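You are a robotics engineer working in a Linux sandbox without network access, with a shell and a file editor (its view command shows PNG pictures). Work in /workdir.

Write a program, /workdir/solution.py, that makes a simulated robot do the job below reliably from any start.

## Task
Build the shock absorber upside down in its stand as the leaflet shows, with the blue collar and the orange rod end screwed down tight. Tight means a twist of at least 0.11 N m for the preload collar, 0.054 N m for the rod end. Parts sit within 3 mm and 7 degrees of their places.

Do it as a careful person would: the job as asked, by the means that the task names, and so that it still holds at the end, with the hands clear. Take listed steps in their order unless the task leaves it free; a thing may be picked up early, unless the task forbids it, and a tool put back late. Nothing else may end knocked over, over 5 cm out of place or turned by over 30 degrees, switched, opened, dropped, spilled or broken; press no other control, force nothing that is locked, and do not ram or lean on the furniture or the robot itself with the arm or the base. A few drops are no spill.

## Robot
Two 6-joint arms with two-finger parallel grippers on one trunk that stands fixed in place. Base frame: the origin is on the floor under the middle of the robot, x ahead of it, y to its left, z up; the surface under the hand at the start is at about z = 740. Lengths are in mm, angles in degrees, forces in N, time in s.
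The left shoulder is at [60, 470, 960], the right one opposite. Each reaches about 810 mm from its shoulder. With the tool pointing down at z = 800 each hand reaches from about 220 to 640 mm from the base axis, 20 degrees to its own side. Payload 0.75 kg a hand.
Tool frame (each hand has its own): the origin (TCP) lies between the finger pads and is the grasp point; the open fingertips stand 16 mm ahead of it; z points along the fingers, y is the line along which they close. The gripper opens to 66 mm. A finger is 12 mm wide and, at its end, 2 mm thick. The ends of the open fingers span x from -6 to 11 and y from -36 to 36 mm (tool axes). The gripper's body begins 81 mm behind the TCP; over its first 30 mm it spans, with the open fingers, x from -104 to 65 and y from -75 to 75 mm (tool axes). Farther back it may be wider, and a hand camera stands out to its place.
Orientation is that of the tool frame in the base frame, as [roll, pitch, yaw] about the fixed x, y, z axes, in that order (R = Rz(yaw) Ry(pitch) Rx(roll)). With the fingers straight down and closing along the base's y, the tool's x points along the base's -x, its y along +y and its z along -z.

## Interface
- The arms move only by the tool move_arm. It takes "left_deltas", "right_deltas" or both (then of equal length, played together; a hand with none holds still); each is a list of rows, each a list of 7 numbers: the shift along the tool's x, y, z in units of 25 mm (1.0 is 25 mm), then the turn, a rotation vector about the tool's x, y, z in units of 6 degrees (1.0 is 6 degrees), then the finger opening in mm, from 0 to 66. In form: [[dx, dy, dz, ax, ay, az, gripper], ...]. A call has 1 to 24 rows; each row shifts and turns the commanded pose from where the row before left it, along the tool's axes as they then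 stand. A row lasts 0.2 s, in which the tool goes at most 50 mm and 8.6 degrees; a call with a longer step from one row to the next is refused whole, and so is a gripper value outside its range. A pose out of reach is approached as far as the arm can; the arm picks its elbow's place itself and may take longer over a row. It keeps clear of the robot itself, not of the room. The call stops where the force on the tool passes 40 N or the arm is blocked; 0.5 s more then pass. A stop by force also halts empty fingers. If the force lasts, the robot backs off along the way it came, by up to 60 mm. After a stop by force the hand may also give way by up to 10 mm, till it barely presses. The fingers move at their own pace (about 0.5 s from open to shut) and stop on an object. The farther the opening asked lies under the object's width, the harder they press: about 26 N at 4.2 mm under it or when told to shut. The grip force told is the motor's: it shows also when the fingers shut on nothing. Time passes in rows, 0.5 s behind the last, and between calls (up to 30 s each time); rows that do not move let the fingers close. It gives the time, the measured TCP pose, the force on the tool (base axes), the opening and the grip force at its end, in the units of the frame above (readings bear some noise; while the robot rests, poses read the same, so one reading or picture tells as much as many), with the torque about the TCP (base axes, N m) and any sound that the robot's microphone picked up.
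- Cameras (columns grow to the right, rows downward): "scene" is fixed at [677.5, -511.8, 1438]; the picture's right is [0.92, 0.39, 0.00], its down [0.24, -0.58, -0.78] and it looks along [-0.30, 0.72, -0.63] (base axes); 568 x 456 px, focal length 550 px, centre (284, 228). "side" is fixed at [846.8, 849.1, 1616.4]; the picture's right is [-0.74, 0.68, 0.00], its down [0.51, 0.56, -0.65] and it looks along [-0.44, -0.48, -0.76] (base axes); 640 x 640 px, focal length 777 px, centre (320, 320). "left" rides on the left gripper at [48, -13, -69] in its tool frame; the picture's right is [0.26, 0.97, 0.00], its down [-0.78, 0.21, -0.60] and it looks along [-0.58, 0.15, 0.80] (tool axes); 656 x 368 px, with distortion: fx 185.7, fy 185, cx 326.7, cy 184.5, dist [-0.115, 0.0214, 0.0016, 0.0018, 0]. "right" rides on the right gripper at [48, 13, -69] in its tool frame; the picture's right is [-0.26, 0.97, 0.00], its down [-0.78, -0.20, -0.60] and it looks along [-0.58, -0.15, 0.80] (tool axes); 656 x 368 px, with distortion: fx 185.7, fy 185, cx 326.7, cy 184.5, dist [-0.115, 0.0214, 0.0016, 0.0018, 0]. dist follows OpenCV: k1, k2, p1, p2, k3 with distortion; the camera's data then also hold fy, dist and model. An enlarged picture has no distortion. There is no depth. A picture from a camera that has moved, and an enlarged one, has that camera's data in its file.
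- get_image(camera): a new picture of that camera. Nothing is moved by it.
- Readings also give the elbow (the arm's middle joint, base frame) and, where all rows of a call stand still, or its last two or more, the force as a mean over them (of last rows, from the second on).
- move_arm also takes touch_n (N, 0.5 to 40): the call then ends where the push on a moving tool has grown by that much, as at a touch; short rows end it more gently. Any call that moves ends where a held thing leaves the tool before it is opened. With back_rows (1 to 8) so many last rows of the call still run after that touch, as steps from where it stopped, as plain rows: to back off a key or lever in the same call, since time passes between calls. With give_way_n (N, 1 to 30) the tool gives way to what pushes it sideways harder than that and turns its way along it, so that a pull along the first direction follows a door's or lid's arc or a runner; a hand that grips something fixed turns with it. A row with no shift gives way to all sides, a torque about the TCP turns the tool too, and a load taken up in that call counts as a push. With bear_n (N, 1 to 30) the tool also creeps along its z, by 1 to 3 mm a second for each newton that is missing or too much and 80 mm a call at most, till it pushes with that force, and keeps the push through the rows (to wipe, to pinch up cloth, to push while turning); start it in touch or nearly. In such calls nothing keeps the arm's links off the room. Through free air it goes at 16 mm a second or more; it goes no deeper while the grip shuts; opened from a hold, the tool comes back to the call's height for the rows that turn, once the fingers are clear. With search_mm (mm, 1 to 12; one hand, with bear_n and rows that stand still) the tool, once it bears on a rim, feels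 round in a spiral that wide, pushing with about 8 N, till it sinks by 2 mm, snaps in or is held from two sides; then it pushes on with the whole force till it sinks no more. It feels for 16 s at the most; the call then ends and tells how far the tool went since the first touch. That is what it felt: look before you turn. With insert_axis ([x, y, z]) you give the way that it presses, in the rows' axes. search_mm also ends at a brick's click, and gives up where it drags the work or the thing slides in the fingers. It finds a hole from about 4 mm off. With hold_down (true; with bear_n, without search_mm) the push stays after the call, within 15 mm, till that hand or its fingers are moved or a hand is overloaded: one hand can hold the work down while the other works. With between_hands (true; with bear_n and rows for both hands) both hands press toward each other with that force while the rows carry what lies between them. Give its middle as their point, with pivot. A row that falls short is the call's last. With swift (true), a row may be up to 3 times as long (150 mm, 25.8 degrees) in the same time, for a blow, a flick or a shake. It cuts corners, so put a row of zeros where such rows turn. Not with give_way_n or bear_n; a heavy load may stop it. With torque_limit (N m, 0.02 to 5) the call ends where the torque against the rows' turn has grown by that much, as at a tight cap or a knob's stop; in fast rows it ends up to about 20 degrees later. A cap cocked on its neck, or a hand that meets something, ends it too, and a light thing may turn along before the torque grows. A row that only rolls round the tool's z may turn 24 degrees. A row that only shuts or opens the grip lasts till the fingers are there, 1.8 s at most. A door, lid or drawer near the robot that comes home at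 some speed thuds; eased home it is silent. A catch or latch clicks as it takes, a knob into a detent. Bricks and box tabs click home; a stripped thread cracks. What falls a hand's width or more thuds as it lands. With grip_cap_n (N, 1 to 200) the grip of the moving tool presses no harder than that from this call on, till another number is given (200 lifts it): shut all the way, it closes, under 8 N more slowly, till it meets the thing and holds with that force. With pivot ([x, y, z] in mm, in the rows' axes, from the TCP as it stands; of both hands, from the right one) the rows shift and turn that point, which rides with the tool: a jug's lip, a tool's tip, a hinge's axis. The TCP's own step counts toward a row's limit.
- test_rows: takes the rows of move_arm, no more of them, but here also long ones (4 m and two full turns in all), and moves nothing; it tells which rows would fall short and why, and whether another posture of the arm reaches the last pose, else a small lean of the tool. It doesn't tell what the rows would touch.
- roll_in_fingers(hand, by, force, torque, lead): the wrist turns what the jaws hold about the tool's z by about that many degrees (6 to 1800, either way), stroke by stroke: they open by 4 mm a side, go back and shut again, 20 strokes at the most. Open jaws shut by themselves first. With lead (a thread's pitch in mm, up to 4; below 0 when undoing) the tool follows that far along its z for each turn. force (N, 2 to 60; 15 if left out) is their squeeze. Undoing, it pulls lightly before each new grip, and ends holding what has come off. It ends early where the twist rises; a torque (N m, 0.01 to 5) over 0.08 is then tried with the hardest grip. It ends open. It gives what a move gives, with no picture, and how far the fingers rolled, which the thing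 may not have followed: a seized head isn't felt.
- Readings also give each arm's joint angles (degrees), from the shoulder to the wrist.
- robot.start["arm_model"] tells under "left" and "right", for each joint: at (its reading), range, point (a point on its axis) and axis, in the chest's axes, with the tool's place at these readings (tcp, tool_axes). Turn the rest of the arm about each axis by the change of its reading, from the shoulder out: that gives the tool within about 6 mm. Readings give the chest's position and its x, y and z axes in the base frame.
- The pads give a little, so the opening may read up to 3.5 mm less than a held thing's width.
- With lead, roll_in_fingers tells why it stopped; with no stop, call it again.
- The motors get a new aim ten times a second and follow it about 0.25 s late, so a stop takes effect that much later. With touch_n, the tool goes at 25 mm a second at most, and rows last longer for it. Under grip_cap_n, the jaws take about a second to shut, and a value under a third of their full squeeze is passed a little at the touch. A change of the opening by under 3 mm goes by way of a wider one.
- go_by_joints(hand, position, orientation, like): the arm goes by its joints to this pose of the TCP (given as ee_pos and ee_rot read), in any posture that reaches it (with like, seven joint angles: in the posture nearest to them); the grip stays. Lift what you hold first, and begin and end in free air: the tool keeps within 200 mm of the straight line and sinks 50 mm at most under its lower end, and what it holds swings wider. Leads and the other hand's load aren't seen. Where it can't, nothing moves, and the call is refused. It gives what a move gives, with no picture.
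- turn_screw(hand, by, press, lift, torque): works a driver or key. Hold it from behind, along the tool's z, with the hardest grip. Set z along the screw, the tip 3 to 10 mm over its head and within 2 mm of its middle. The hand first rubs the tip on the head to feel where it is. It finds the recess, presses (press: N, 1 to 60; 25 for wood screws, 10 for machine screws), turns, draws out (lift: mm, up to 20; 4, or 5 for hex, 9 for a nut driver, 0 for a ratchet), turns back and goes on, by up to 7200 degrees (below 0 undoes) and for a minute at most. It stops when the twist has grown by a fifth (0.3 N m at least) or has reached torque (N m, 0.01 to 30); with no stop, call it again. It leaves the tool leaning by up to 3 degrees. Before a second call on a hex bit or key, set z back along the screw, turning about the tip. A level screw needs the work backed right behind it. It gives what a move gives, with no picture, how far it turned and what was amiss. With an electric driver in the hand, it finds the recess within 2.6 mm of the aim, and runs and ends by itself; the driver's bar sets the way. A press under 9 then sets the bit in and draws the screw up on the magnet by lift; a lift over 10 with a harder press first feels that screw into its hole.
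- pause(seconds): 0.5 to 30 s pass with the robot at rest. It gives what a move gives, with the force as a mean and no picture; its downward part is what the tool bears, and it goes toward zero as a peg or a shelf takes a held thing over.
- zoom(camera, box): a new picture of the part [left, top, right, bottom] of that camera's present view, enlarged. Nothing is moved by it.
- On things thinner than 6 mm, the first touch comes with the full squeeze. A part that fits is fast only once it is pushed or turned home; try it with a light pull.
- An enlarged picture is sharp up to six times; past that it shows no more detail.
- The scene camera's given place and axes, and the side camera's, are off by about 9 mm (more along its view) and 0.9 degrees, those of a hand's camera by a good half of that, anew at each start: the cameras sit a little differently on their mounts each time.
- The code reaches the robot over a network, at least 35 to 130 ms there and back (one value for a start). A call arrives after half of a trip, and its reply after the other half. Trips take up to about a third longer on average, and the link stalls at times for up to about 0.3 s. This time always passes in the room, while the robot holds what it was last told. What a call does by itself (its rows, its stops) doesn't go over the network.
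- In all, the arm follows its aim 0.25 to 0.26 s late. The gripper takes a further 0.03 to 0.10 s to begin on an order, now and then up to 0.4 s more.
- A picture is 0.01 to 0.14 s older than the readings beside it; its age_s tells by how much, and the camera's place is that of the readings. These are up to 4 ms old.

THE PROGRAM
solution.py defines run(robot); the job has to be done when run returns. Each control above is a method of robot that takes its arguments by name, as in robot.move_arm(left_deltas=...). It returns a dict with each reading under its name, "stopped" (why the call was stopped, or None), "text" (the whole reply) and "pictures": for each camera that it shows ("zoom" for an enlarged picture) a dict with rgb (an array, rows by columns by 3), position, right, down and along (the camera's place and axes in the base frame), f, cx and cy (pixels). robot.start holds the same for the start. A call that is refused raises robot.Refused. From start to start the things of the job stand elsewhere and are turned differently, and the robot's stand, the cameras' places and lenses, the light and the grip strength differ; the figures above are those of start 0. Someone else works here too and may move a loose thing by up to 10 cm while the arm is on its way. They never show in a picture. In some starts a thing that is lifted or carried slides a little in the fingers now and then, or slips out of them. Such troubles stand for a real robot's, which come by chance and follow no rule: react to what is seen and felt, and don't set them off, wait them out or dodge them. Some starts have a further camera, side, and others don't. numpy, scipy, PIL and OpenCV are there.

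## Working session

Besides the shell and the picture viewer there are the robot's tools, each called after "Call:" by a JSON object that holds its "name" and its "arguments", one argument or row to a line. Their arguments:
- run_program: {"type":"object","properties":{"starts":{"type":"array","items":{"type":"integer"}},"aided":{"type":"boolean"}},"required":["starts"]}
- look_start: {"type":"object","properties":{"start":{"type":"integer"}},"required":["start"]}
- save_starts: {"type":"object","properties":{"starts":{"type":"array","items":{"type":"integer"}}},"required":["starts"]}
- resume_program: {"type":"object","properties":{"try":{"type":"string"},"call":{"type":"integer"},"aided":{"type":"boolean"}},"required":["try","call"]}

Start 0 reads:
time_s: 0.0
left_ee_pos: [357.8, 214.7, 987.0]
left_ee_rot: [179.4, -0.6, 179.8]
left_contact_force: [-0.3, 0.6, 0.5]
left_ft_torque: [-0.04, 0.0, 0.0]
left_finger_gap: 66.0
left_grasp_force: 0.3
left_joint angles: [40.6, 8.1, 0.0, 93.7, 0.0, 79.0, 40.4]
left_elbow: [136.9, 404.1, 1249.0]
right_ee_pos: [341.5, -86.9, 1000.9]
right_ee_rot: [-179.3, -0.6, -179.8]
right_contact_force: [0.7, 0.8, 0.0]
right_ft_torque: [-0.01, 0.02, -0.03]
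right_finger_gap: 66.0
right_grasp_force: 0.0
right_joint angles: [53.7, 24.6, 0.0, 66.8, 0.1, 89.6, 53.4]
right_elbow: [165.9, -326.0, 1208.0]
chest position: [-0.0, 0.2, 960.0]
chest axes: [[1.0, -0.0002, 0.0], [0.0002, 1.0, 0.0], [0.0, 0.0, 1.0]]
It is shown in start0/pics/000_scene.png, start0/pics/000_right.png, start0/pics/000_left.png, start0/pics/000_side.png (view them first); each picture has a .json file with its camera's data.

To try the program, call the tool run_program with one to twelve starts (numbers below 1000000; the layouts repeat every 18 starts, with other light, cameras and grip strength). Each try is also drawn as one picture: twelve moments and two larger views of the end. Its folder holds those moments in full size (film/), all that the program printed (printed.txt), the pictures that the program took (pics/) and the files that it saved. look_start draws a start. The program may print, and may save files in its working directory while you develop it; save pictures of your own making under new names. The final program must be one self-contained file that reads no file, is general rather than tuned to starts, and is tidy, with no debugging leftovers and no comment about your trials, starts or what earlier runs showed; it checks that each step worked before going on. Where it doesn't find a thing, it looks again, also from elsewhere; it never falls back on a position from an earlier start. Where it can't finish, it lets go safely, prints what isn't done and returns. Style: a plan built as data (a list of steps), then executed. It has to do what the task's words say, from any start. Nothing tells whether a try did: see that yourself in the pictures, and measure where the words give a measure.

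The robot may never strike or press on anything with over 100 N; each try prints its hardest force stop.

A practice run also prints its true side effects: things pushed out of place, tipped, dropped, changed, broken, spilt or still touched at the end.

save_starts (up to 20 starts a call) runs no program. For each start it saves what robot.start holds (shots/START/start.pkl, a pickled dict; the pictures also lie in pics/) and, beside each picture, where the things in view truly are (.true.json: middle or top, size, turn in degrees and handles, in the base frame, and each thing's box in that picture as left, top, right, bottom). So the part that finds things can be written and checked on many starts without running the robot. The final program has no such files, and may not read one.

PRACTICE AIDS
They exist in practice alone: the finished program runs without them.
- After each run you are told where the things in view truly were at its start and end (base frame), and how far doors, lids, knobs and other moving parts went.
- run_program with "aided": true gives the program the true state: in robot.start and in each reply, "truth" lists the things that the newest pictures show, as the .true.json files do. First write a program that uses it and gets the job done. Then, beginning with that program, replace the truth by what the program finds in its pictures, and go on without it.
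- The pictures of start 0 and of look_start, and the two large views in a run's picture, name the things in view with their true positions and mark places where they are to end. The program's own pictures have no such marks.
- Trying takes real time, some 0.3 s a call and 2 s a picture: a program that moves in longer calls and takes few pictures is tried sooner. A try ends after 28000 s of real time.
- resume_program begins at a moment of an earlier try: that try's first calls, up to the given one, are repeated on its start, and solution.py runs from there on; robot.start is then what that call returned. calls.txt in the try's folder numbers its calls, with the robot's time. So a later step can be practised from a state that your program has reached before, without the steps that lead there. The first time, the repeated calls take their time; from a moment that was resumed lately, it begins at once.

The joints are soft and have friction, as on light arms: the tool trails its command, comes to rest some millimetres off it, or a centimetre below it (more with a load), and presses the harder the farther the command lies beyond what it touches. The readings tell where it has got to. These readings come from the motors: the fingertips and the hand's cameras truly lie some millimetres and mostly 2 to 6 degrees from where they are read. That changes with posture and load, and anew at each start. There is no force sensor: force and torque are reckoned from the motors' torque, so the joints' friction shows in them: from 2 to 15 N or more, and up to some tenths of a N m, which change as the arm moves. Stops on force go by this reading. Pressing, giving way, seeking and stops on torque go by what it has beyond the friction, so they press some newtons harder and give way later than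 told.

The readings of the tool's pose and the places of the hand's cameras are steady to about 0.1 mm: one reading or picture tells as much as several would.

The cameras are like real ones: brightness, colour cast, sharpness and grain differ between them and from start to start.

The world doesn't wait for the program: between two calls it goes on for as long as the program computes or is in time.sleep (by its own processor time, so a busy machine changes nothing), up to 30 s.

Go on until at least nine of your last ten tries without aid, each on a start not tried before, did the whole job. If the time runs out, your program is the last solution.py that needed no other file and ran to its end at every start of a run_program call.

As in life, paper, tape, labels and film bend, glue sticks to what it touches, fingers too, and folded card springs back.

```bash
cd /workdir; ls -laR . | head -50; cat start0/pics/*.json; nproc; free -g; python3 -c "import cv2, numpy, scipy; print(cv2.__version__, numpy.__version__, scipy.__version__)"
```

```text
.:
total 16
drwxr-xr-x  4 agent agent 4096 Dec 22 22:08 .
drwxr-xr-x 22 root  root  4096 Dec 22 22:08 ..
drwxr-xr-x  2 agent agent 4096 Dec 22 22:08 pics
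drwxr-xr-x  3 agent agent 4096 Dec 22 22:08 start0

./pics:
total 8
drwxr-xr-x 2 agent agent 4096 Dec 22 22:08 .
drwxr-xr-x 4 agent agent 4096 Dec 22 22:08 ..

./start0:
total 12
drwxr-xr-x 3 agent agent 4096 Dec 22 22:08 .
drwxr-xr-x 4 agent agent 4096 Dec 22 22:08 ..
drwxr-xr-x 2 agent agent 4096 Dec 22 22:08 pics

./start0/pics:
total 1672
drwxr-xr-x 2 agent agent   4096 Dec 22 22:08 .
drwxr-xr-x 3 agent agent   4096 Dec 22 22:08 ..
-rw-r--r-- 1 agent agent    273 Jan  1  1970 000_left.json
-rw-r--r-- 1 agent agent 313151 Jan  1  1970 000_left.png
-rw-r--r-- 1 agent agent    275 Jan  1  1970 000_right.json
-rw-r--r-- 1 agent agent 329591 Jan  1  1970 000_right.png
-rw-r--r-- 1 agent agent    196 Jan  1  1970 000_scene.json
-rw-r--r-- 1 agent agent 434220 Jan  1  1970 000_scene.png
-rw-r--r-- 1 agent agent    195 Jan  1  1970 000_side.json
-rw-r--r-- 1 agent agent 601245 Jan  1  1970 000_side.png
{"position": [311.1, 201.6, 1057.1], "right": [-0.2523, 0.9676, 0.0112], "down": [0.7832, 0.1974, 0.5896], "along": [0.5683, 0.1575, -0.8076], "f": 185.7, "cx": 326.7, "cy": 184.5, "fy": 185.0, "dist": [-0.115, 0.0214, 0.0016, 0.0018, 0], "model": "radial", "age_s": 0.026}{"position": [295.8, -74.2, 1071.6], "right": [0.2519, 0.9676, -0.0165], "down": [0.7832, -0.1938, 0.5908], "along": [0.5684, -0.1617, -0.8067], "f": 185.7, "cx": 326.7, "cy": 184.5, "fy": 185.0, "dist": [-0.115, 0.0214, 0.0016, 0.0018, 0], "model": "radial", "age_s": 0.052}{"position": [677.5, -511.8, 1438.0], "right": [0.9226, 0.3858, 0.0], "down": [0.2436, -0.5825, -0.7755], "along": [-0.2992, 0.7154, -0.6314], "f": 550.2, "cx": 284.0, "cy": 228.0, "age_s": 0.052}{"position": [846.8, 849.1, 1616.4], "right": [-0.7369, 0.676, 0.0], "down": [0.5112, 0.5572, -0.6543], "along": [-0.4423, -0.4822, -0.7562], "f":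 777.3, "cx": 320.0, "cy": 320.0, "age_s": 0.044}2
               total        used        free      shared  buff/cache   available
Mem:               3           0           3           0           0           3
Swap:              0           0           0
4.12.0 2.3.5 1.16.1
```

View /workdir/start0/pics/000_scene.png

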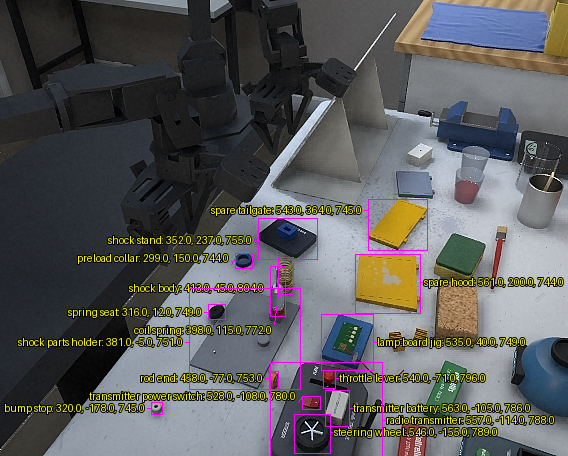

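View /workdir/start0/pics/000_right.png

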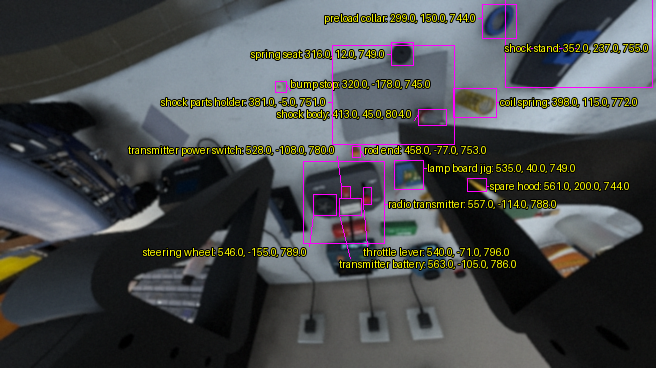

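View /workdir/start0/pics/000_left.png

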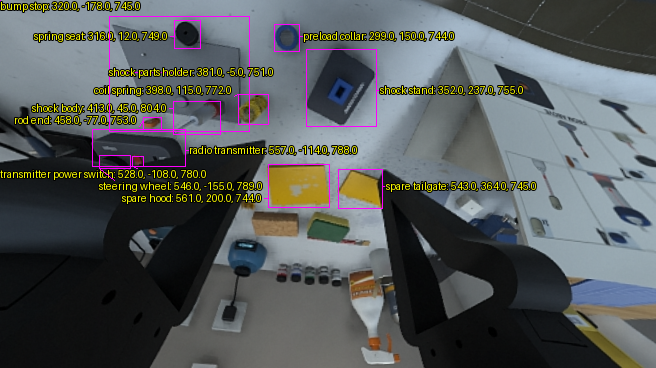

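View /workdir/start0/pics/000_side.png

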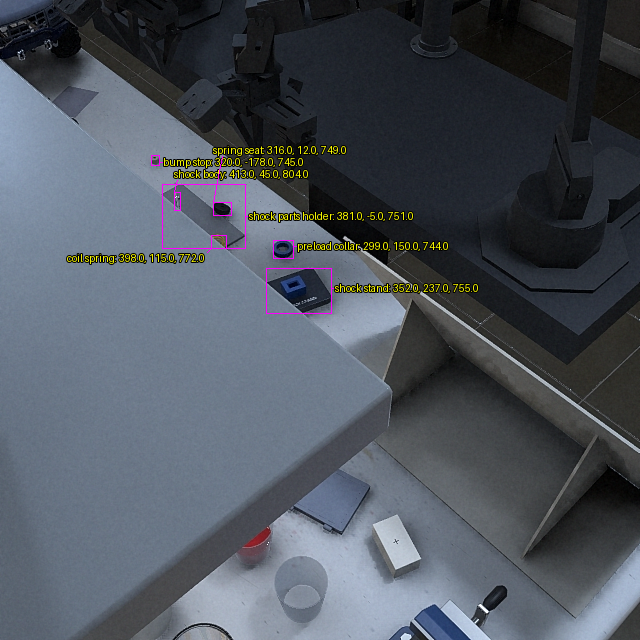

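Call:
{"name": "save_starts", "arguments": {
  "starts": [0,1,2,3,4,5,6,7,8,9,10,11,12,13,14,15,16,17]
}}

```text
shots/0: start.pkl, pics/000_scene.true.json, pics/000_right.true.json, pics/000_left.true.json, pics/000_side.true.json
shots/1: start.pkl, pics/000_scene.true.json, pics/000_right.true.json, pics/000_left.true.json, pics/000_side.true.json
shots/2: start.pkl, pics/000_scene.true.json, pics/000_right.true.json, pics/000_left.true.json, pics/000_side.true.json
shots/3: start.pkl, pics/000_scene.true.json, pics/000_right.true.json, pics/000_left.true.json, pics/000_side.true.json
shots/4: start.pkl, pics/000_scene.true.json, pics/000_right.true.json, pics/000_left.true.json, pics/000_side.true.json
shots/5: start.pkl, pics/000_scene.true.json, pics/000_right.true.json, pics/000_left.true.json, pics/000_side.true.json
shots/6: start.pkl, pics/000_scene.true.json, pics/000_right.true.json, pics/000_left.true.json, pics/000_side.true.json
shots/7: start.pkl, pics/000_scene.true.json, pics/000_right.true.json, pics/000_left.true.json, pics/000_side.true.json
shots/8: start.pkl, pics/000_scene.true.json, pics/000_right.true.json, pics/000_left.true.json, pics/000_side.true.json
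shots/9: start.pkl, pics/000_scene.true.json, pics/000_right.true.json, pics/000_left.true.json, pics/000_side.true.json
shots/10: start.pkl, pics/000_scene.true.json, pics/000_right.true.json, pics/000_left.true.json, pics/000_side.true.json
shots/11: start.pkl, pics/000_scene.true.json, pics/000_right.true.json, pics/000_left.true.json, pics/000_side.true.json
shots/12: start.pkl, pics/000_scene.true.json, pics/000_right.true.json, pics/000_left.true.json, pics/000_side.true.json
shots/13: start.pkl, pics/000_scene.true.json, pics/000_right.true.json, pics/000_left.true.json, pics/000_side.true.json
shots/14: start.pkl, pics/000_scene.true.json, pics/000_right.true.json, pics/000_left.true.json, pics/000_side.true.json
shots/15: start.pkl, pics/000_scene.true.json, pics/000_right.true.json, pics/000_left.true.json, pics/000_side.true.json
shots/16: start.pkl, pics/000_scene.true.json, pics/000_right.true.json, pics/000_left.true.json, pics/000_side.true.json
shots/17: start.pkl, pics/000_scene.true.json, pics/000_right.true.json, pics/000_left.true.json, pics/000_side.true.json
```

```bash
cd /workdir; ls shots/0 shots/0/pics; cat shots/0/pics/000_scene.true.json; echo; python3 -c "
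import pickle
d=pickle.load(open('shots/0/start.pkl','rb'))
for k,v in d.items():
    if k=='pictures':
        for c,p in v.items(): print(c,{a:(b.shape if hasattr(b,'shape') and a=='rgb' else b) for a,b in p.items()})
    else: print(k,repr(v))
"
```

```text
shots/0:
pics
start.pkl

shots/0/pics:
000_left.json
000_left.png
000_left.true.json
000_right.json
000_right.png
000_right.true.json
000_scene.json
000_scene.png
000_scene.true.json
000_side.json
000_side.png
000_side.true.json
{"time_s": 0.0, "things": [{"name": "shock stand", "centre": [352.0, 237.0, 755.0], "size": [96.0, 72.0, 30.0], "yaw": 163.0, "tilt": 0, "foot_top_z": [740.0, 770.0], "box": [258, 218, 317, 259]}, {"name": "shock body", "centre": [413.0, 45.0, 804.0], "size": [24.0, 24.0, 115.0], "yaw": -90.0, "tilt": 0, "foot_top_z": [746.0, 861.0], "box": [270, 266, 285, 316]}, {"name": "bump stop", "centre": [320.0, -178.0, 745.0], "size": [14.0, 14.0, 11.0], "yaw": -29.0, "tilt": 0, "foot_top_z": [740.0, 751.0], "box": [151, 402, 162, 414]}, {"name": "coil spring", "centre": [398.0, 115.0, 772.0], "size": [26.0, 26.0, 64.0], "yaw": -135.0, "tilt": 0, "foot_top_z": [740.0, 804.0], "box": [278, 257, 293, 294]}, {"name": "spring seat", "centre": [316.0, 12.0, 749.0], "size": [29.0, 28.0, 12.0], "yaw": -116.0, "tilt": 27, "foot_top_z": [735.0, 763.0], "box": [208, 304, 225, 319]}, {"name": "preload collar", "centre": [299.0, 150.0, 744.0], "size": [32.0, 32.0, 9.0], "yaw": 94.0, "tilt": 0, "foot_top_z": [740.0, 749.0], "box": [235, 253, 252, 268]}, {"name": "rod end", "centre": [458.0, -77.0, 753.0], "size": [16.0, 12.0, 27.0], "yaw": 86.0, "tilt": 0, "foot_top_z": [740.0, 767.0], "box": [269, 371, 278, 389]}, {"name": "shock parts holder", "centre": [381.0, -5.0, 751.0], "size": [176.0, 116.0, 21.0], "yaw":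 -90.0, "tilt": 0, "foot_top_z": [740.0, 761.0], "box": [189, 288, 300, 389]}, {"name": "throttle lever", "centre": [540.0, -71.0, 796.0], "moves": "slides", "axis": [1.0, 0.07, 0.0], "now": -0.0, "shut_open": [-22.0, 22.0], "box": [323, 370, 335, 388]}, {"name": "transmitter power switch", "centre": [528.0, -108.0, 780.0], "moves": "turns", "axis": [-0.07, 1.0, 0.0], "pivot": [528.0, -108.0, 778.0], "now": -12.0, "shut_open": [-12.0, 12.0], "box": [302, 396, 320, 409]}, {"name": "steering wheel", "centre": [546.0, -155.0, 789.0], "handles": [[546.0, -155.0, 790.0]], "moves": "turns", "axis": [0.0, 0.0, 1.0], "pivot": [546.0, -155.0, 785.0], "now": -0.0, "shut_open": [-35.0, 35.0], "box": [294, 414, 330, 453]}, {"name": "transmitter battery", "centre": [563.0, -105.0, 786.0], "size": [41.0, 23.0, 16.0], "yaw": -86.0, "tilt": 0, "foot_top_z": [778.0, 794.0], "box": [325, 390, 349, 426]}, {"name": "spare hood", "centre": [561.0, 200.0, 744.0], "size": [136.0, 109.0, 9.0], "yaw": -77.0, "tilt": 0, "foot_top_z": [740.0, 749.0], "box": [355, 254, 420, 313]}, {"name": "radio transmitter", "centre": [557.0, -114.0, 788.0], "size": [159.0, 128.0, 97.0], "yaw": -86.0, "tilt": 0, "foot_top_z": [740.0, 837.0], "box": [270, 362, 382, 456]}, {"name": "spare tailgate", "centre": [543.0, 364.0, 745.0], "size": [144.0, 69.0, 11.0], "yaw": -101.0, "tilt": 0, "foot_top_z": [740.0, 751.0], "box": [368, 199, 427, 250]}, {"name": "lamp board jig", "centre": [535.0, 40.0, 749.0], "size": [90.0, 60.0, 17.0], "yaw": -90.0, "tilt": 0, "foot_top_z": [740.0, 757.0], "box": [321, 314, 373, 370]}]}
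stopped None
text 'time_s: 0.0\nleft_ee_pos: [357.8, 214.7, 987.0]\nleft_ee_rot: [179.4, -0.6, 179.8]\nleft_contact_force: [-0.3, 0.6, 0.5]\nleft_ft_torque: [-0.04, 0.0, 0.0]\nleft_finger_gap: 66.0\nleft_grasp_force: 0.3\nleft_joint angles: [40.6, 8.1, 0.0, 93.7, 0.0, 79.0, 40.4]\nleft_elbow: [136.9, 404.1, 1249.0]\nright_ee_pos: [341.5, -86.9, 1000.9]\nright_ee_rot: [-179.3, -0.6, -179.8]\nright_contact_force: [0.7, 0.8, 0.0]\nright_ft_torque: [-0.01, 0.02, -0.03]\nright_finger_gap: 66.0\nright_grasp_force: 0.0\nright_joint angles: [53.7, 24.6, 0.0, 66.8, 0.1, 89.6, 53.4]\nright_elbow: [165.9, -326.0, 1208.0]\nchest position: [-0.0, 0.2, 960.0]\nchest axes: [[1.0, -0.0002, 0.0], [0.0002, 1.0, 0.0], [0.0, 0.0, 1.0]]'
time_s 0.0
left_ee_pos [357.8, 214.7, 987.0]
left_ee_rot [179.4, -0.6, 179.8]
left_contact_force [-0.3, 0.6, 0.5]
left_ft_torque [-0.04, 0.0, 0.0]
left_finger_gap 66.0
left_grasp_force 0.3
left_joint angles [40.6, 8.1, 0.0, 93.7, 0.0, 79.0, 40.4]
left_elbow [136.9, 404.1, 1249.0]
right_ee_pos [341.5, -86.9, 1000.9]
right_ee_rot [-179.3, -0.6, -179.8]
right_contact_force [0.7, 0.8, 0.0]
right_ft_torque [-0.01, 0.02, -0.03]
right_finger_gap 66.0
right_grasp_force 0.0
right_joint angles [53.7, 24.6, 0.0, 66.8, 0.1, 89.6, 53.4]
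right_elbow [165.9, -326.0, 1208.0]
chest position [-0.0, 0.2, 960.0]
chest axes [[1.0, -0.0002, 0.0], [0.0002, 1.0, 0.0], [0.0, 0.0, 1.0]]
scene {'position': array([ 677.5, -511.8, 1438. ]), 'right': array([0.9226, 0.3858, 0.    ]), 'down': array([ 0.2436, -0.5825, -0.7755]), 'along': array([-0.2992,  0.7154, -0.6314]), 'f': 550.2, 'cx': 284.0, 'cy': 228.0, 'age_s': 0.052, 'rgb': (456, 568, 3)}
right {'position': array([ 295.8,  -74.2, 1071.6]), 'right': array([ 0.2519,  0.9676, -0.0165]), 'down': array([ 0.7832, -0.1938,  0.5908]), 'along': array([ 0.5684, -0.1617, -0.8067]), 'f': 185.7, 'cx': 326.7, 'cy': 184.5, 'fy': 185.0, 'dist': array([-0.115 ,  0.0214,  0.0016,  0.0018,  0.    ]), 'model': 'radial', 'age_s': 0.052, 'rgb': (368, 656, 3)}
left {'position': array([ 311.1,  201.6, 1057.1]), 'right': array([-0.2523,  0.9676,  0.0112]), 'down': array([0.7832, 0.1974, 0.5896]), 'along': array([ 0.5683,  0.1575, -0.8076]), 'f': 185.7, 'cx': 326.7, 'cy': 184.5, 'fy': 185.0, 'dist': array([-0.115 ,  0.0214,  0.0016,  0.0018,  0.    ]), 'model': 'radial', 'age_s': 0.026, 'rgb': (368, 656, 3)}
side {'position': array([ 846.8,  849.1, 1616.4]), 'right': array([-0.7369,  0.676 ,  0.    ]), 'down': array([ 0.5112,  0.5572, -0.6543]), 'along': array([-0.4423, -0.4822, -0.7562]), 'f': 777.3, 'cx': 320.0, 'cy': 320.0, 'age_s': 0.044, 'rgb': (640, 640, 3)}
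arm_model {'left': {'at': [40.6, 8.14, 0.0, 93.73, -0.01, 78.97, 40.37], 'range': [[-175.0, 175.0], [-104.0, 70.0], [0.0, 0.0], [2.0, 178.0], [-175.0, 175.0], [-105.0, 126.0], [-175.0, 175.0]], 'point': [[60.0, 470.0, -48.0], [60.0, 470.0, 0.0], [60.0, 470.0, 0.0], [137.0, 404.0, 288.5], [285.6, 276.6, 247.4], [359.9, 212.9, 226.8], [358.8, 213.9, 122.1]], 'axis': [[0.0, 0.0, -1.0], [0.6508, 0.7593, 0.0], [0.0, 0.0, 0.0], [0.6508, 0.7593, 0.0], [-0.743, 0.6369, 0.2058], [0.6508, 0.7592, 0.0001], [0.0111, -0.0097, 0.9999]], 'slides': [False, False, False, False, False, False, False], 'tcp': [357.8, 214.9, 27.1], 'tool_axes': [[-0.9999, 0.0032, 0.0104], [0.0033, 0.9999, 0.0097], [-0.0103, 0.0097, -0.9999]]}, 'right': {'at': [53.68, 24.59, 0.0, 66.83, 0.07, 89.57, 53.37], 'range': [[-175.0, 175.0], [-104.0, 70.0], [0.0, 0.0], [2.0, 178.0], [-175.0, 175.0], [-105.0, 126.0], [-175.0, 175.0]], 'point': [[60.0, -470.0, -48.1], [60.0, -470.0, 0.0], [60.0, -470.0, 0.0], [166.0, -325.8, 248.0], [284.4, -164.7, 243.1], [343.6, -84.1, 240.6], [342.5, -85.5, 135.9]], 'axis': [[0.0, 0.0, 1.0], [-0.8057, 0.5923, 0.0], [0.0, 0.0, 0.0], [-0.8057, 0.5923, 0.0], [0.5921, 0.8055, -0.0247], [-0.8057, 0.5923, 0.0013], [-0.0112, -0.0131, -0.9999]], 'slides': [False, False, False, False, False, False, False], 'tcp': [341.5, -86.7, 40.9], 'tool_axes': [[-0.9999, -0.0045, 0.0105], [-0.0047, 0.9999, -0.0131], [-0.0104, -0.0131, -0.9999]]}}
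```

```bash
cd /workdir; cat > tr.py <<'E'
import json,glob,pickle
names=["shock stand","shock parts holder","shock body","bump stop","coil spring","spring seat","preload collar","rod end"]
def truth(s):
    T={}
    for f in glob.glob(f'shots/{s}/pics/*.true.json'):
        for t in json.load(open(f))['things']: T[t['name']]=t
    return T
if __name__=='__main__':
  for n in names:
    print(n)
    for s in range(18):
        t=truth(s).get(n)
        print('  ',s,t and (t['centre'],t['size'],t['yaw'],t['tilt'],t['foot_top_z']))
  for s in range(18):
    d=pickle.load(open(f'shots/{s}/start.pkl','rb'))
    print(s,d['left_ee_pos'],d['right_ee_pos'],d['chest position'],d['chest axes'][0],d['pictures']['scene']['position'],d['pictures']['scene']['f'],d['pictures']['scene']['rgb'].shape,'side' in d['pictures'])
E
python3 tr.py | sed 's/\.0//g'
```

```text
shock stand
   0 ([352, 237, 755], [96, 72, 30], 163, 0, [740, 770])
   1 ([459, 65, 755], [96, 72, 30], 167, 0, [740, 770])
   2 ([482, 187, 755], [96, 72, 30], -66, 0, [740, 770])
   3 ([375, 115, 755], [96, 72, 30], 62, 0, [740, 770])
   4 ([447, 132, 755], [96, 72, 30], 74, 0, [740, 770])
   5 ([487, 139, 755], [96, 72, 30], -93, 0, [740, 770])
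   6 ([393, 208, 755], [96, 72, 30], -80, 0, [740, 770])
   7 ([467, 225, 755], [96, 72, 30], 9, 0, [740, 770])
   8 ([436, 225, 755], [96, 72, 30], -62, 0, [740, 770])
   9 ([502, 119, 755], [96, 72, 30], 50, 0, [740, 770])
   10 ([425, 242, 755], [96, 72, 30], -173, 0, [740, 770])
   11 ([363, 130, 755], [96, 72, 30], -123, 0, [740, 770])
   12 ([455, 183, 755], [96, 72, 30], -172, 0, [740, 770])
   13 ([465, 11, 755], [96, 72, 30], 103, 0, [740, 770])
   14 ([341, 84, 755], [96, 72, 30], -82, 0, [740, 770])
   15 ([413, 109, 755], [96, 72, 30], 108, 0, [740, 770])
   16 ([381, 127, 755], [96, 72, 30], 166, 0, [740, 770])
   17 ([346, 226, 755], [96, 72, 30], -167, 0, [740, 770])
shock parts holder
   0 ([381, -5, 751], [176, 116, 21], -90, 0, [740, 761])
   1 ([456, -108, 751], [176, 116, 21], -93, 0, [740, 761])
   2 ([476, -16, 751], [176, 116, 21], -94, 0, [740, 761])
   3 ([366, -130, 751], [176, 116, 21], -80, 0, [740, 761])
   4 ([452, -89, 751], [176, 116, 21], -93, 0, [740, 761])
   5 ([505, -62, 751], [176, 116, 21], -92, 0, [740, 761])
   6 None
   7 ([430, -8, 751], [176, 116, 21], -90, 0, [740, 761])
   8 ([439, -66, 751], [176, 116, 21], -90, 0, [740, 761])
   9 ([499, -48, 751], [176, 116, 21], -93, 0, [740, 761])
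   10 ([431, 45, 751], [176, 116, 21], -90, 0, [740, 761])
   11 ([448, -124, 751], [176, 116, 21], -94, 0, [740, 761])
   12 ([446, -20, 751], [176, 116, 21], -91, 0, [740, 761])
   13 ([440, -152, 751], [176, 116, 21], -90, 0, [740, 761])
   14 ([367, -162, 751], [176, 116, 21], -94, 0, [740, 761])
   15 ([448, -131, 751], [176, 116, 21], -87, 0, [740, 761])
   16 ([443, -52, 751], [176, 116, 21], -86, 0, [740, 761])
   17 ([341, -64, 751], [176, 116, 21], -83, 0, [740, 761])
shock body
   0 ([413, 45, 804], [24, 24, 115], -90, 0, [746, 861])
   1 ([491, -60, 804], [24, 24, 115], -93, 0, [746, 861])
   2 ([512, 31, 804], [24, 24, 115], -94, 0, [746, 861])
   3 ([389, -75, 804], [24, 24, 115], -80, 0, [746, 861])
   4 ([487, -40, 804], [24, 24, 115], -93, 0, [746, 861])
   5 ([539, -13, 804], [24, 24, 115], -92, 0, [746, 861])
   6 ([451, 72, 804], [24, 24, 115], -97, 0, [746, 861])
   7 ([462, 42, 804], [24, 24, 115], -90, 0, [746, 861])
   8 ([471, -16, 804], [24, 24, 115], -90, 0, [746, 861])
   9 ([533, 1, 804], [24, 24, 115], -93, 0, [746, 861])
   10 ([463, 95, 804], [24, 24, 115], -90, 0, [746, 861])
   11 ([483, -77, 804], [24, 24, 115], -94, 0, [746, 861])
   12 ([478, 29, 804], [24, 24, 115], -91, 0, [746, 861])
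   13 ([473, -102, 804], [24, 24, 115], -90, 0, [746, 861])
   14 ([403, -114, 804], [24, 24, 115], -94, 0, [746, 861])
   15 ([477, -79, 804], [24, 24, 115], -87, 0, [746, 861])
   16 ([471, 0, 804], [24, 24, 115], -86, 0, [746, 861])
   17 ([366, -10, 804], [24, 24, 115], -83, 0, [746, 861])
bump stop
   0 ([320, -178, 745], [14, 14, 11], -29, 0, [740, 751])
   1 ([413, 170, 745], [14, 14, 11], -108, 0, [740, 751])
   2 ([449, -140, 745], [14, 14, 11], 140, 0, [740, 751])
   3 ([462, -5, 745], [14, 14, 11], 61, 0, [740, 751])
   4 ([454, -255, 745], [14, 14, 11], 82, 0, [740, 751])
   5 ([394, 109, 745], [14, 14, 11], 109, 0, [740, 751])
   6 ([375, 115, 751], [14, 14, 11], -138, 0, [746, 757])
   7 ([502, -26, 745], [14, 14, 11], 53, 0, [740, 751])
   8 ([452, 33, 746], [14, 14, 11], -2, 90, [737, 756])
   9 ([444, -51, 751], [14, 14, 11], -149, 0, [746, 757])
   10 ([506, -76, 745], [14, 14, 11], 117, 0, [740, 751])
   11 ([453, 190, 745], [14, 14, 11], -49, 0, [740, 751])
   12 ([333, 49, 745], [14, 14, 11], -152, 0, [740, 751])
   13 ([449, -313, 745], [14, 14, 11], 44, 0, [740, 751])
   14 ([263, 14, 745], [14, 14, 11], 31, 0, [740, 751])
   15 ([318, -102, 745], [14, 14, 11], -12, 0, [740, 751])
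   16 ([362, -57, 745], [14, 14, 11], -129, 0, [740, 751])
   17 ([239, 42, 745], [14, 14, 11], 61, 0, [740, 751])
coil spring
   0 ([398, 115, 772], [26, 26, 64], -135, 0, [740, 804])
   1 ([371, -17, 753], [26, 26, 64], -98, 90, [740, 766])
   2 ([370, 1, 772], [26, 26, 64], -21, 0, [740, 804])
   3 ([388, 14, 772], [26, 26, 64], 71, 0, [740, 804])
   4 ([326, -37, 772], [26, 26, 64], 96, 0, [740, 804])
   5 ([366, 7, 772], [26, 26, 64], 95, 0, [740, 804])
   6 ([506, 15, 772], [26, 26, 64], -143, 0, [740, 804])
   7 ([324, 85, 772], [26, 26, 64], 108, 0, [740, 804])
   8 ([502, 88, 772], [26, 26, 64], 104, 0, [740, 804])
   9 ([367, -3, 772], [26, 26, 64], 68, 0, [740, 804])
   10 ([519, 133, 772], [26, 26, 64], -18, 0, [740, 804])
   11 ([491, 0, 752], [26, 26, 64], 175, 90, [737, 768])
   12 ([314, -24, 772], [26, 26, 64], -140, 0, [740, 804])
   13 ([378, 60, 772], [26, 26, 64], -139, 0, [740, 804])
   14 ([412, -330, 772], [26, 26, 64], -99, 0, [740, 804])
   15 ([519, 1, 772], [26, 26, 64], 133, 0, [740, 804])
   16 ([494, -101, 778], [26, 26, 64], 42, 0, [746, 810])
   17 ([270, -205, 772], [26, 26, 64], -144, 0, [740, 804])
spring seat
   0 ([316, 12, 749], [29, 28, 12], -116, 27, [735, 763])
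   1 ([342, -277, 746], [29, 28, 12], 93, 0, [740, 752])
   2 ([519, -194, 746], [29, 28, 12], 39, 0, [740, 752])
   3 ([469, -85, 746], [29, 28, 12], 104, 0, [740, 752])
   4 ([340, 133, 746], [29, 28, 12], 23, 0, [740, 752])
   5 ([443, 19, 749], [29, 28, 12], -59, 26, [735, 763])
   6 ([478, 239, 746], [29, 28, 12], -177, 0, [740, 752])
   7 ([380, -72, 752], [29, 28, 12], 132, 0, [746, 758])
   8 ([323, -188, 746], [29, 28, 12], -121, 0, [740, 752])
   9 ([547, -181, 746], [29, 28, 12], 172, 0, [740, 752])
   10 ([334, 169, 746], [29, 28, 12], 67, 0, [740, 752])
   11 ([315, -82, 746], [29, 28, 12], 4, 0, [740, 752])
   12 ([389, -69, 752], [29, 28, 12], -27, 0, [746, 758])
   13 ([500, -318, 746], [29, 28, 12], -4, 0, [740, 752])
   14 ([350, -57, 746], [29, 28, 12], -142, 0, [740, 752])
   15 ([343, -189, 746], [29, 28, 12], 42, 0, [740, 752])
   16 ([475, -198, 746], [29, 28, 12], 152, 0, [740, 752])
   17 ([323, 75, 746], [29, 28, 12], 89, 0, [740, 752])
preload collar
   0 ([299, 150, 744], [32, 32, 9], 94, 0, [740, 749])
   1 ([326, 4, 744], [32, 32, 9], 166, 0, [740, 749])
   2 ([534, -58, 750], [32, 32, 9], -67, 19, [738, 761])
   3 ([312, -207, 748], [32, 32, 9], 169, 15, [739, 758])
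   4 ([529, 40, 744], [32, 32, 9], 99, 0, [740, 749])
   5 ([500, -139, 750], [32, 32, 9], -133, 0, [746, 755])
   6 ([308, 38, 744], [32, 32, 9], 108, 0, [740, 749])
   7 ([438, 129, 744], [32, 32, 9], 80, 0, [740, 749])
   8 ([468, -276, 744], [32, 32, 9], -143, 0, [740, 749])
   9 ([478, -154, 744], [32, 32, 9], 76, 0, [740, 749])
   10 ([450, 146, 748], [32, 32, 9], 65, 12, [739, 757])
   11 ([501, -205, 750], [32, 32, 9], 99, 4, [745, 756])
   12 ([362, 112, 744], [32, 32, 9], -65, 0, [740, 749])
   13 ([322, -131, 744], [32, 32, 9], -127, 0, [740, 749])
   14 ([251, -195, 744], [32, 32, 9], -1, 0, [740, 749])
   15 ([302, -8, 744], [32, 32, 9], 153, 0, [740, 749])
   16 ([491, -285, 744], [32, 32, 9], 36, 0, [740, 749])
   17 ([232, -50, 744], [32, 32, 9], -9, 0, [740, 749])
rod end
   0 ([458, -77, 753], [16, 12, 27], 86, 0, [740, 767])
   1 ([430, -110, 759], [16, 12, 27], -109, 0, [746, 773])
   2 ([384, -66, 753], [16, 12, 27], 83, 0, [740, 767])
   3 ([252, 11, 753], [16, 12, 27], 57, 0, [740, 767])
   4 ([294, -116, 753], [16, 12, 27], 100, 0, [740, 767])
   5 ([350, 46, 753], [16, 12, 27], 44, 0, [740, 767])
   6 ([511, -25, 753], [16, 12, 27], 23, 0, [740, 767])
   7 ([329, -8, 753], [16, 12, 27], -117, 0, [740, 767])
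   8 ([360, -82, 753], [16, 12, 27], -108, 0, [740, 767])
   9 ([517, -80, 759], [16, 12, 27], -102, 0, [746, 773])
   10 ([366, -24, 753], [16, 12, 27], -77, 0, [740, 767])
   11 ([444, -109, 759], [16, 12, 27], 90, 0, [746, 773])
   12 ([508, 90, 753], [16, 12, 27], 162, 0, [740, 767])
   13 ([331, 1, 753], [16, 12, 27], 168, 0, [740, 767])
   14 ([450, -20, 753], [16, 12, 27], 143, 0, [740, 767])
   15 ([370, -2, 753], [16, 12, 27], -114, 0, [740, 767])
   16 ([335, -170, 753], [16, 12, 27], -102, 0, [740, 767])
   17 ([398, 93, 753], [16, 12, 27], -134, 0, [740, 767])
0 [357.8, 214.7, 987] [341.5, -86.9, 1000.9] [-0, 0.2, 960] [1, -0002, 0] [ 677.5 -511.8 1438. ] 550.2 (456, 568, 3) True
1 [323.8, 140.7, 1049.8] [357.5, -216.2, 1061.8] [0.1, -0.2, 960] [1, -0002, 0] [-1.3470e+02 -4000e-01  1.4778e+03] 264.2 (456, 568, 3) True
2 [261.1, 124.8, 1072.2] [274.1, -89.7, 1058] [0.1, 0, 959.9] [1, -0002, 0] [ 887.5  702.3 1620.1] 454.5 (456, 568, 3) True
3 [351.2, 225.4, 1031.1] [325.8, -135.2, 1059.8] [0.1, 0.2, 959.9] [1, -0002, 0] [-119.6  -23.9 1500.5] 217.3 (456, 568, 3) True
4 [310.8, 167.9, 1046.5] [314, -161.3, 1038.6] [0, -0, 959.9] [1, 0, 0] [ 789.6 -488.6 1357.3] 543.6 (456, 568, 3) True
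5 [415.8, 323.3, 1047.2] [277.2, -79.4, 1046.6] [0, 0.1, 960.1] [1, 0, 0] [ 727.4  725.  1574.4] 540.7 (456, 568, 3) True
6 [440.4, 347.3, 1027.6] [392.6, -617.3, 1043.2] [0.1, 0, 960.2] [1, 0, 0] [ -44.  -479.7 1716.6] 626.4 (456, 568, 3) True
7 [347.8, 231.8, 1058] [342.9, -82, 1020.7] [-0.1, 0.1, 960.1] [1, -0002, 0] [ 723.8 -411.2 1410.1] 577.9 (456, 568, 3) True
8 [387.1, 259.1, 1057] [275.3, -86.8, 1075] [-0.1, -0.1, 960.1] [1, -0002, 0] [ 652.7 -575.7 1973.4] 546.6 (456, 568, 3) True
9 [417.2, 213.7, 979.4] [359.4, -212.3, 1030.3] [0.1, 0.1, 960] [1, 0, 0] [-121.6    9.2 1493.3] 272.1 (456, 568, 3) True
10 [338.8, 244.6, 1030.9] [350.1, -39.2, 1008.5] [0, 0.1, 959.8] [1, -0002, 0] [ 833.3  810.6 1612.3] 500.5 (456, 568, 3) True
11 [371.4, 189.6, 1013.1] [281, -64.3, 1059.3] [-0, -0, 960] [1, 0, 0] [-119.8   11.6 1496.2] 265.3 (456, 568, 3) True
12 [381.2, 272.8, 1074.1] [349.8, -38.6, 975.3] [0, -0.2, 959.9] [1, 0, 0] [-133.3   35.1 1487.7] 228.4 (456, 568, 3) True
13 [282.3, 59.5, 1062.8] [352.3, -272.6, 1020.9] [-0.1, -0, 960.2] [1, -0002, 0] [ 521.9 1052.6 1809.8] 615.7 (456, 568, 3) True
14 [318.1, 152.9, 1059.4] [338, -98.6, 983.5] [-0.1, 0.1, 959.9] [1, -0002, 0] [-224.  -438.3 1526.3] 626.4 (456, 568, 3) True
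15 [390.1, 145.8, 979.4] [322.3, -143.8, 1063.9] [-0, 0.1, 960] [1, 0, 0] [-302.5  132.  1406. ] 626.4 (456, 568, 3) True
16 [277.8, 78.9, 1081.3] [322.2, -143.5, 1006.6] [-0.1, -0, 960] [1, -0002, 0] [-119.6    4.  1495.5] 292.1 (456, 568, 3) True
17 [300.7, 290.7, 1014] [351.8, 5.5, 953] [0, -0.2, 960] [1, 0, 0] [-121.1   -2.9 1493.3] 234.3 (456, 568, 3) True
```

```bash
cd /workdir; cat > mont.py <<'E'
import sys,cv2,numpy as np
def montage(ims,cols,w=None,out=None,labels=None):
    ims=[cv2.imread(i) if isinstance(i,str) else i for i in ims]
    if w: ims=[cv2.resize(i,(w,int(round(i.shape[0]*w/i.shape[1]))),interpolation=cv2.INTER_AREA if w<i.shape[1] else cv2.INTER_CUBIC) for i in ims]
    H=max(i.shape[0] for i in ims);W=max(i.shape[1] for i in ims)
    rows=(len(ims)+cols-1)//cols
    M=np.zeros((rows*H,cols*W,3),np.uint8)
    for k,i in enumerate(ims):
        r,c=divmod(k,cols);M[r*H:r*H+i.shape[0],c*W:c*W+i.shape[1]]=i
        if labels: cv2.putText(M,str(labels[k]),(c*W+4,r*H+16),0,0.5,(0,255,255),1,cv2.LINE_AA)
    if out: cv2.imwrite(out,M)
    return M
if __name__=='__main__':
    out,cols,w=sys.argv[1],int(sys.argv[2]),int(sys.argv[3])
    fs=sys.argv[4:]
    montage(fs,cols,w,out,[f.split('/')[-1][:-4] if 'shots' not in f else f.split('/')[1] for f in fs])
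E
mkdir -p v; python3 mont.py v/a.jpg 4 480 shots/{1,2,3,4,5,6,7,8,9,10,13,14}/pics/000_scene.png;  python3 mont.py v/b.jpg 3 656 shots/{0,1,2,3,4,5,6,7,8,9,10,11}/pics/000_left.png
```

```text
(no output)
```

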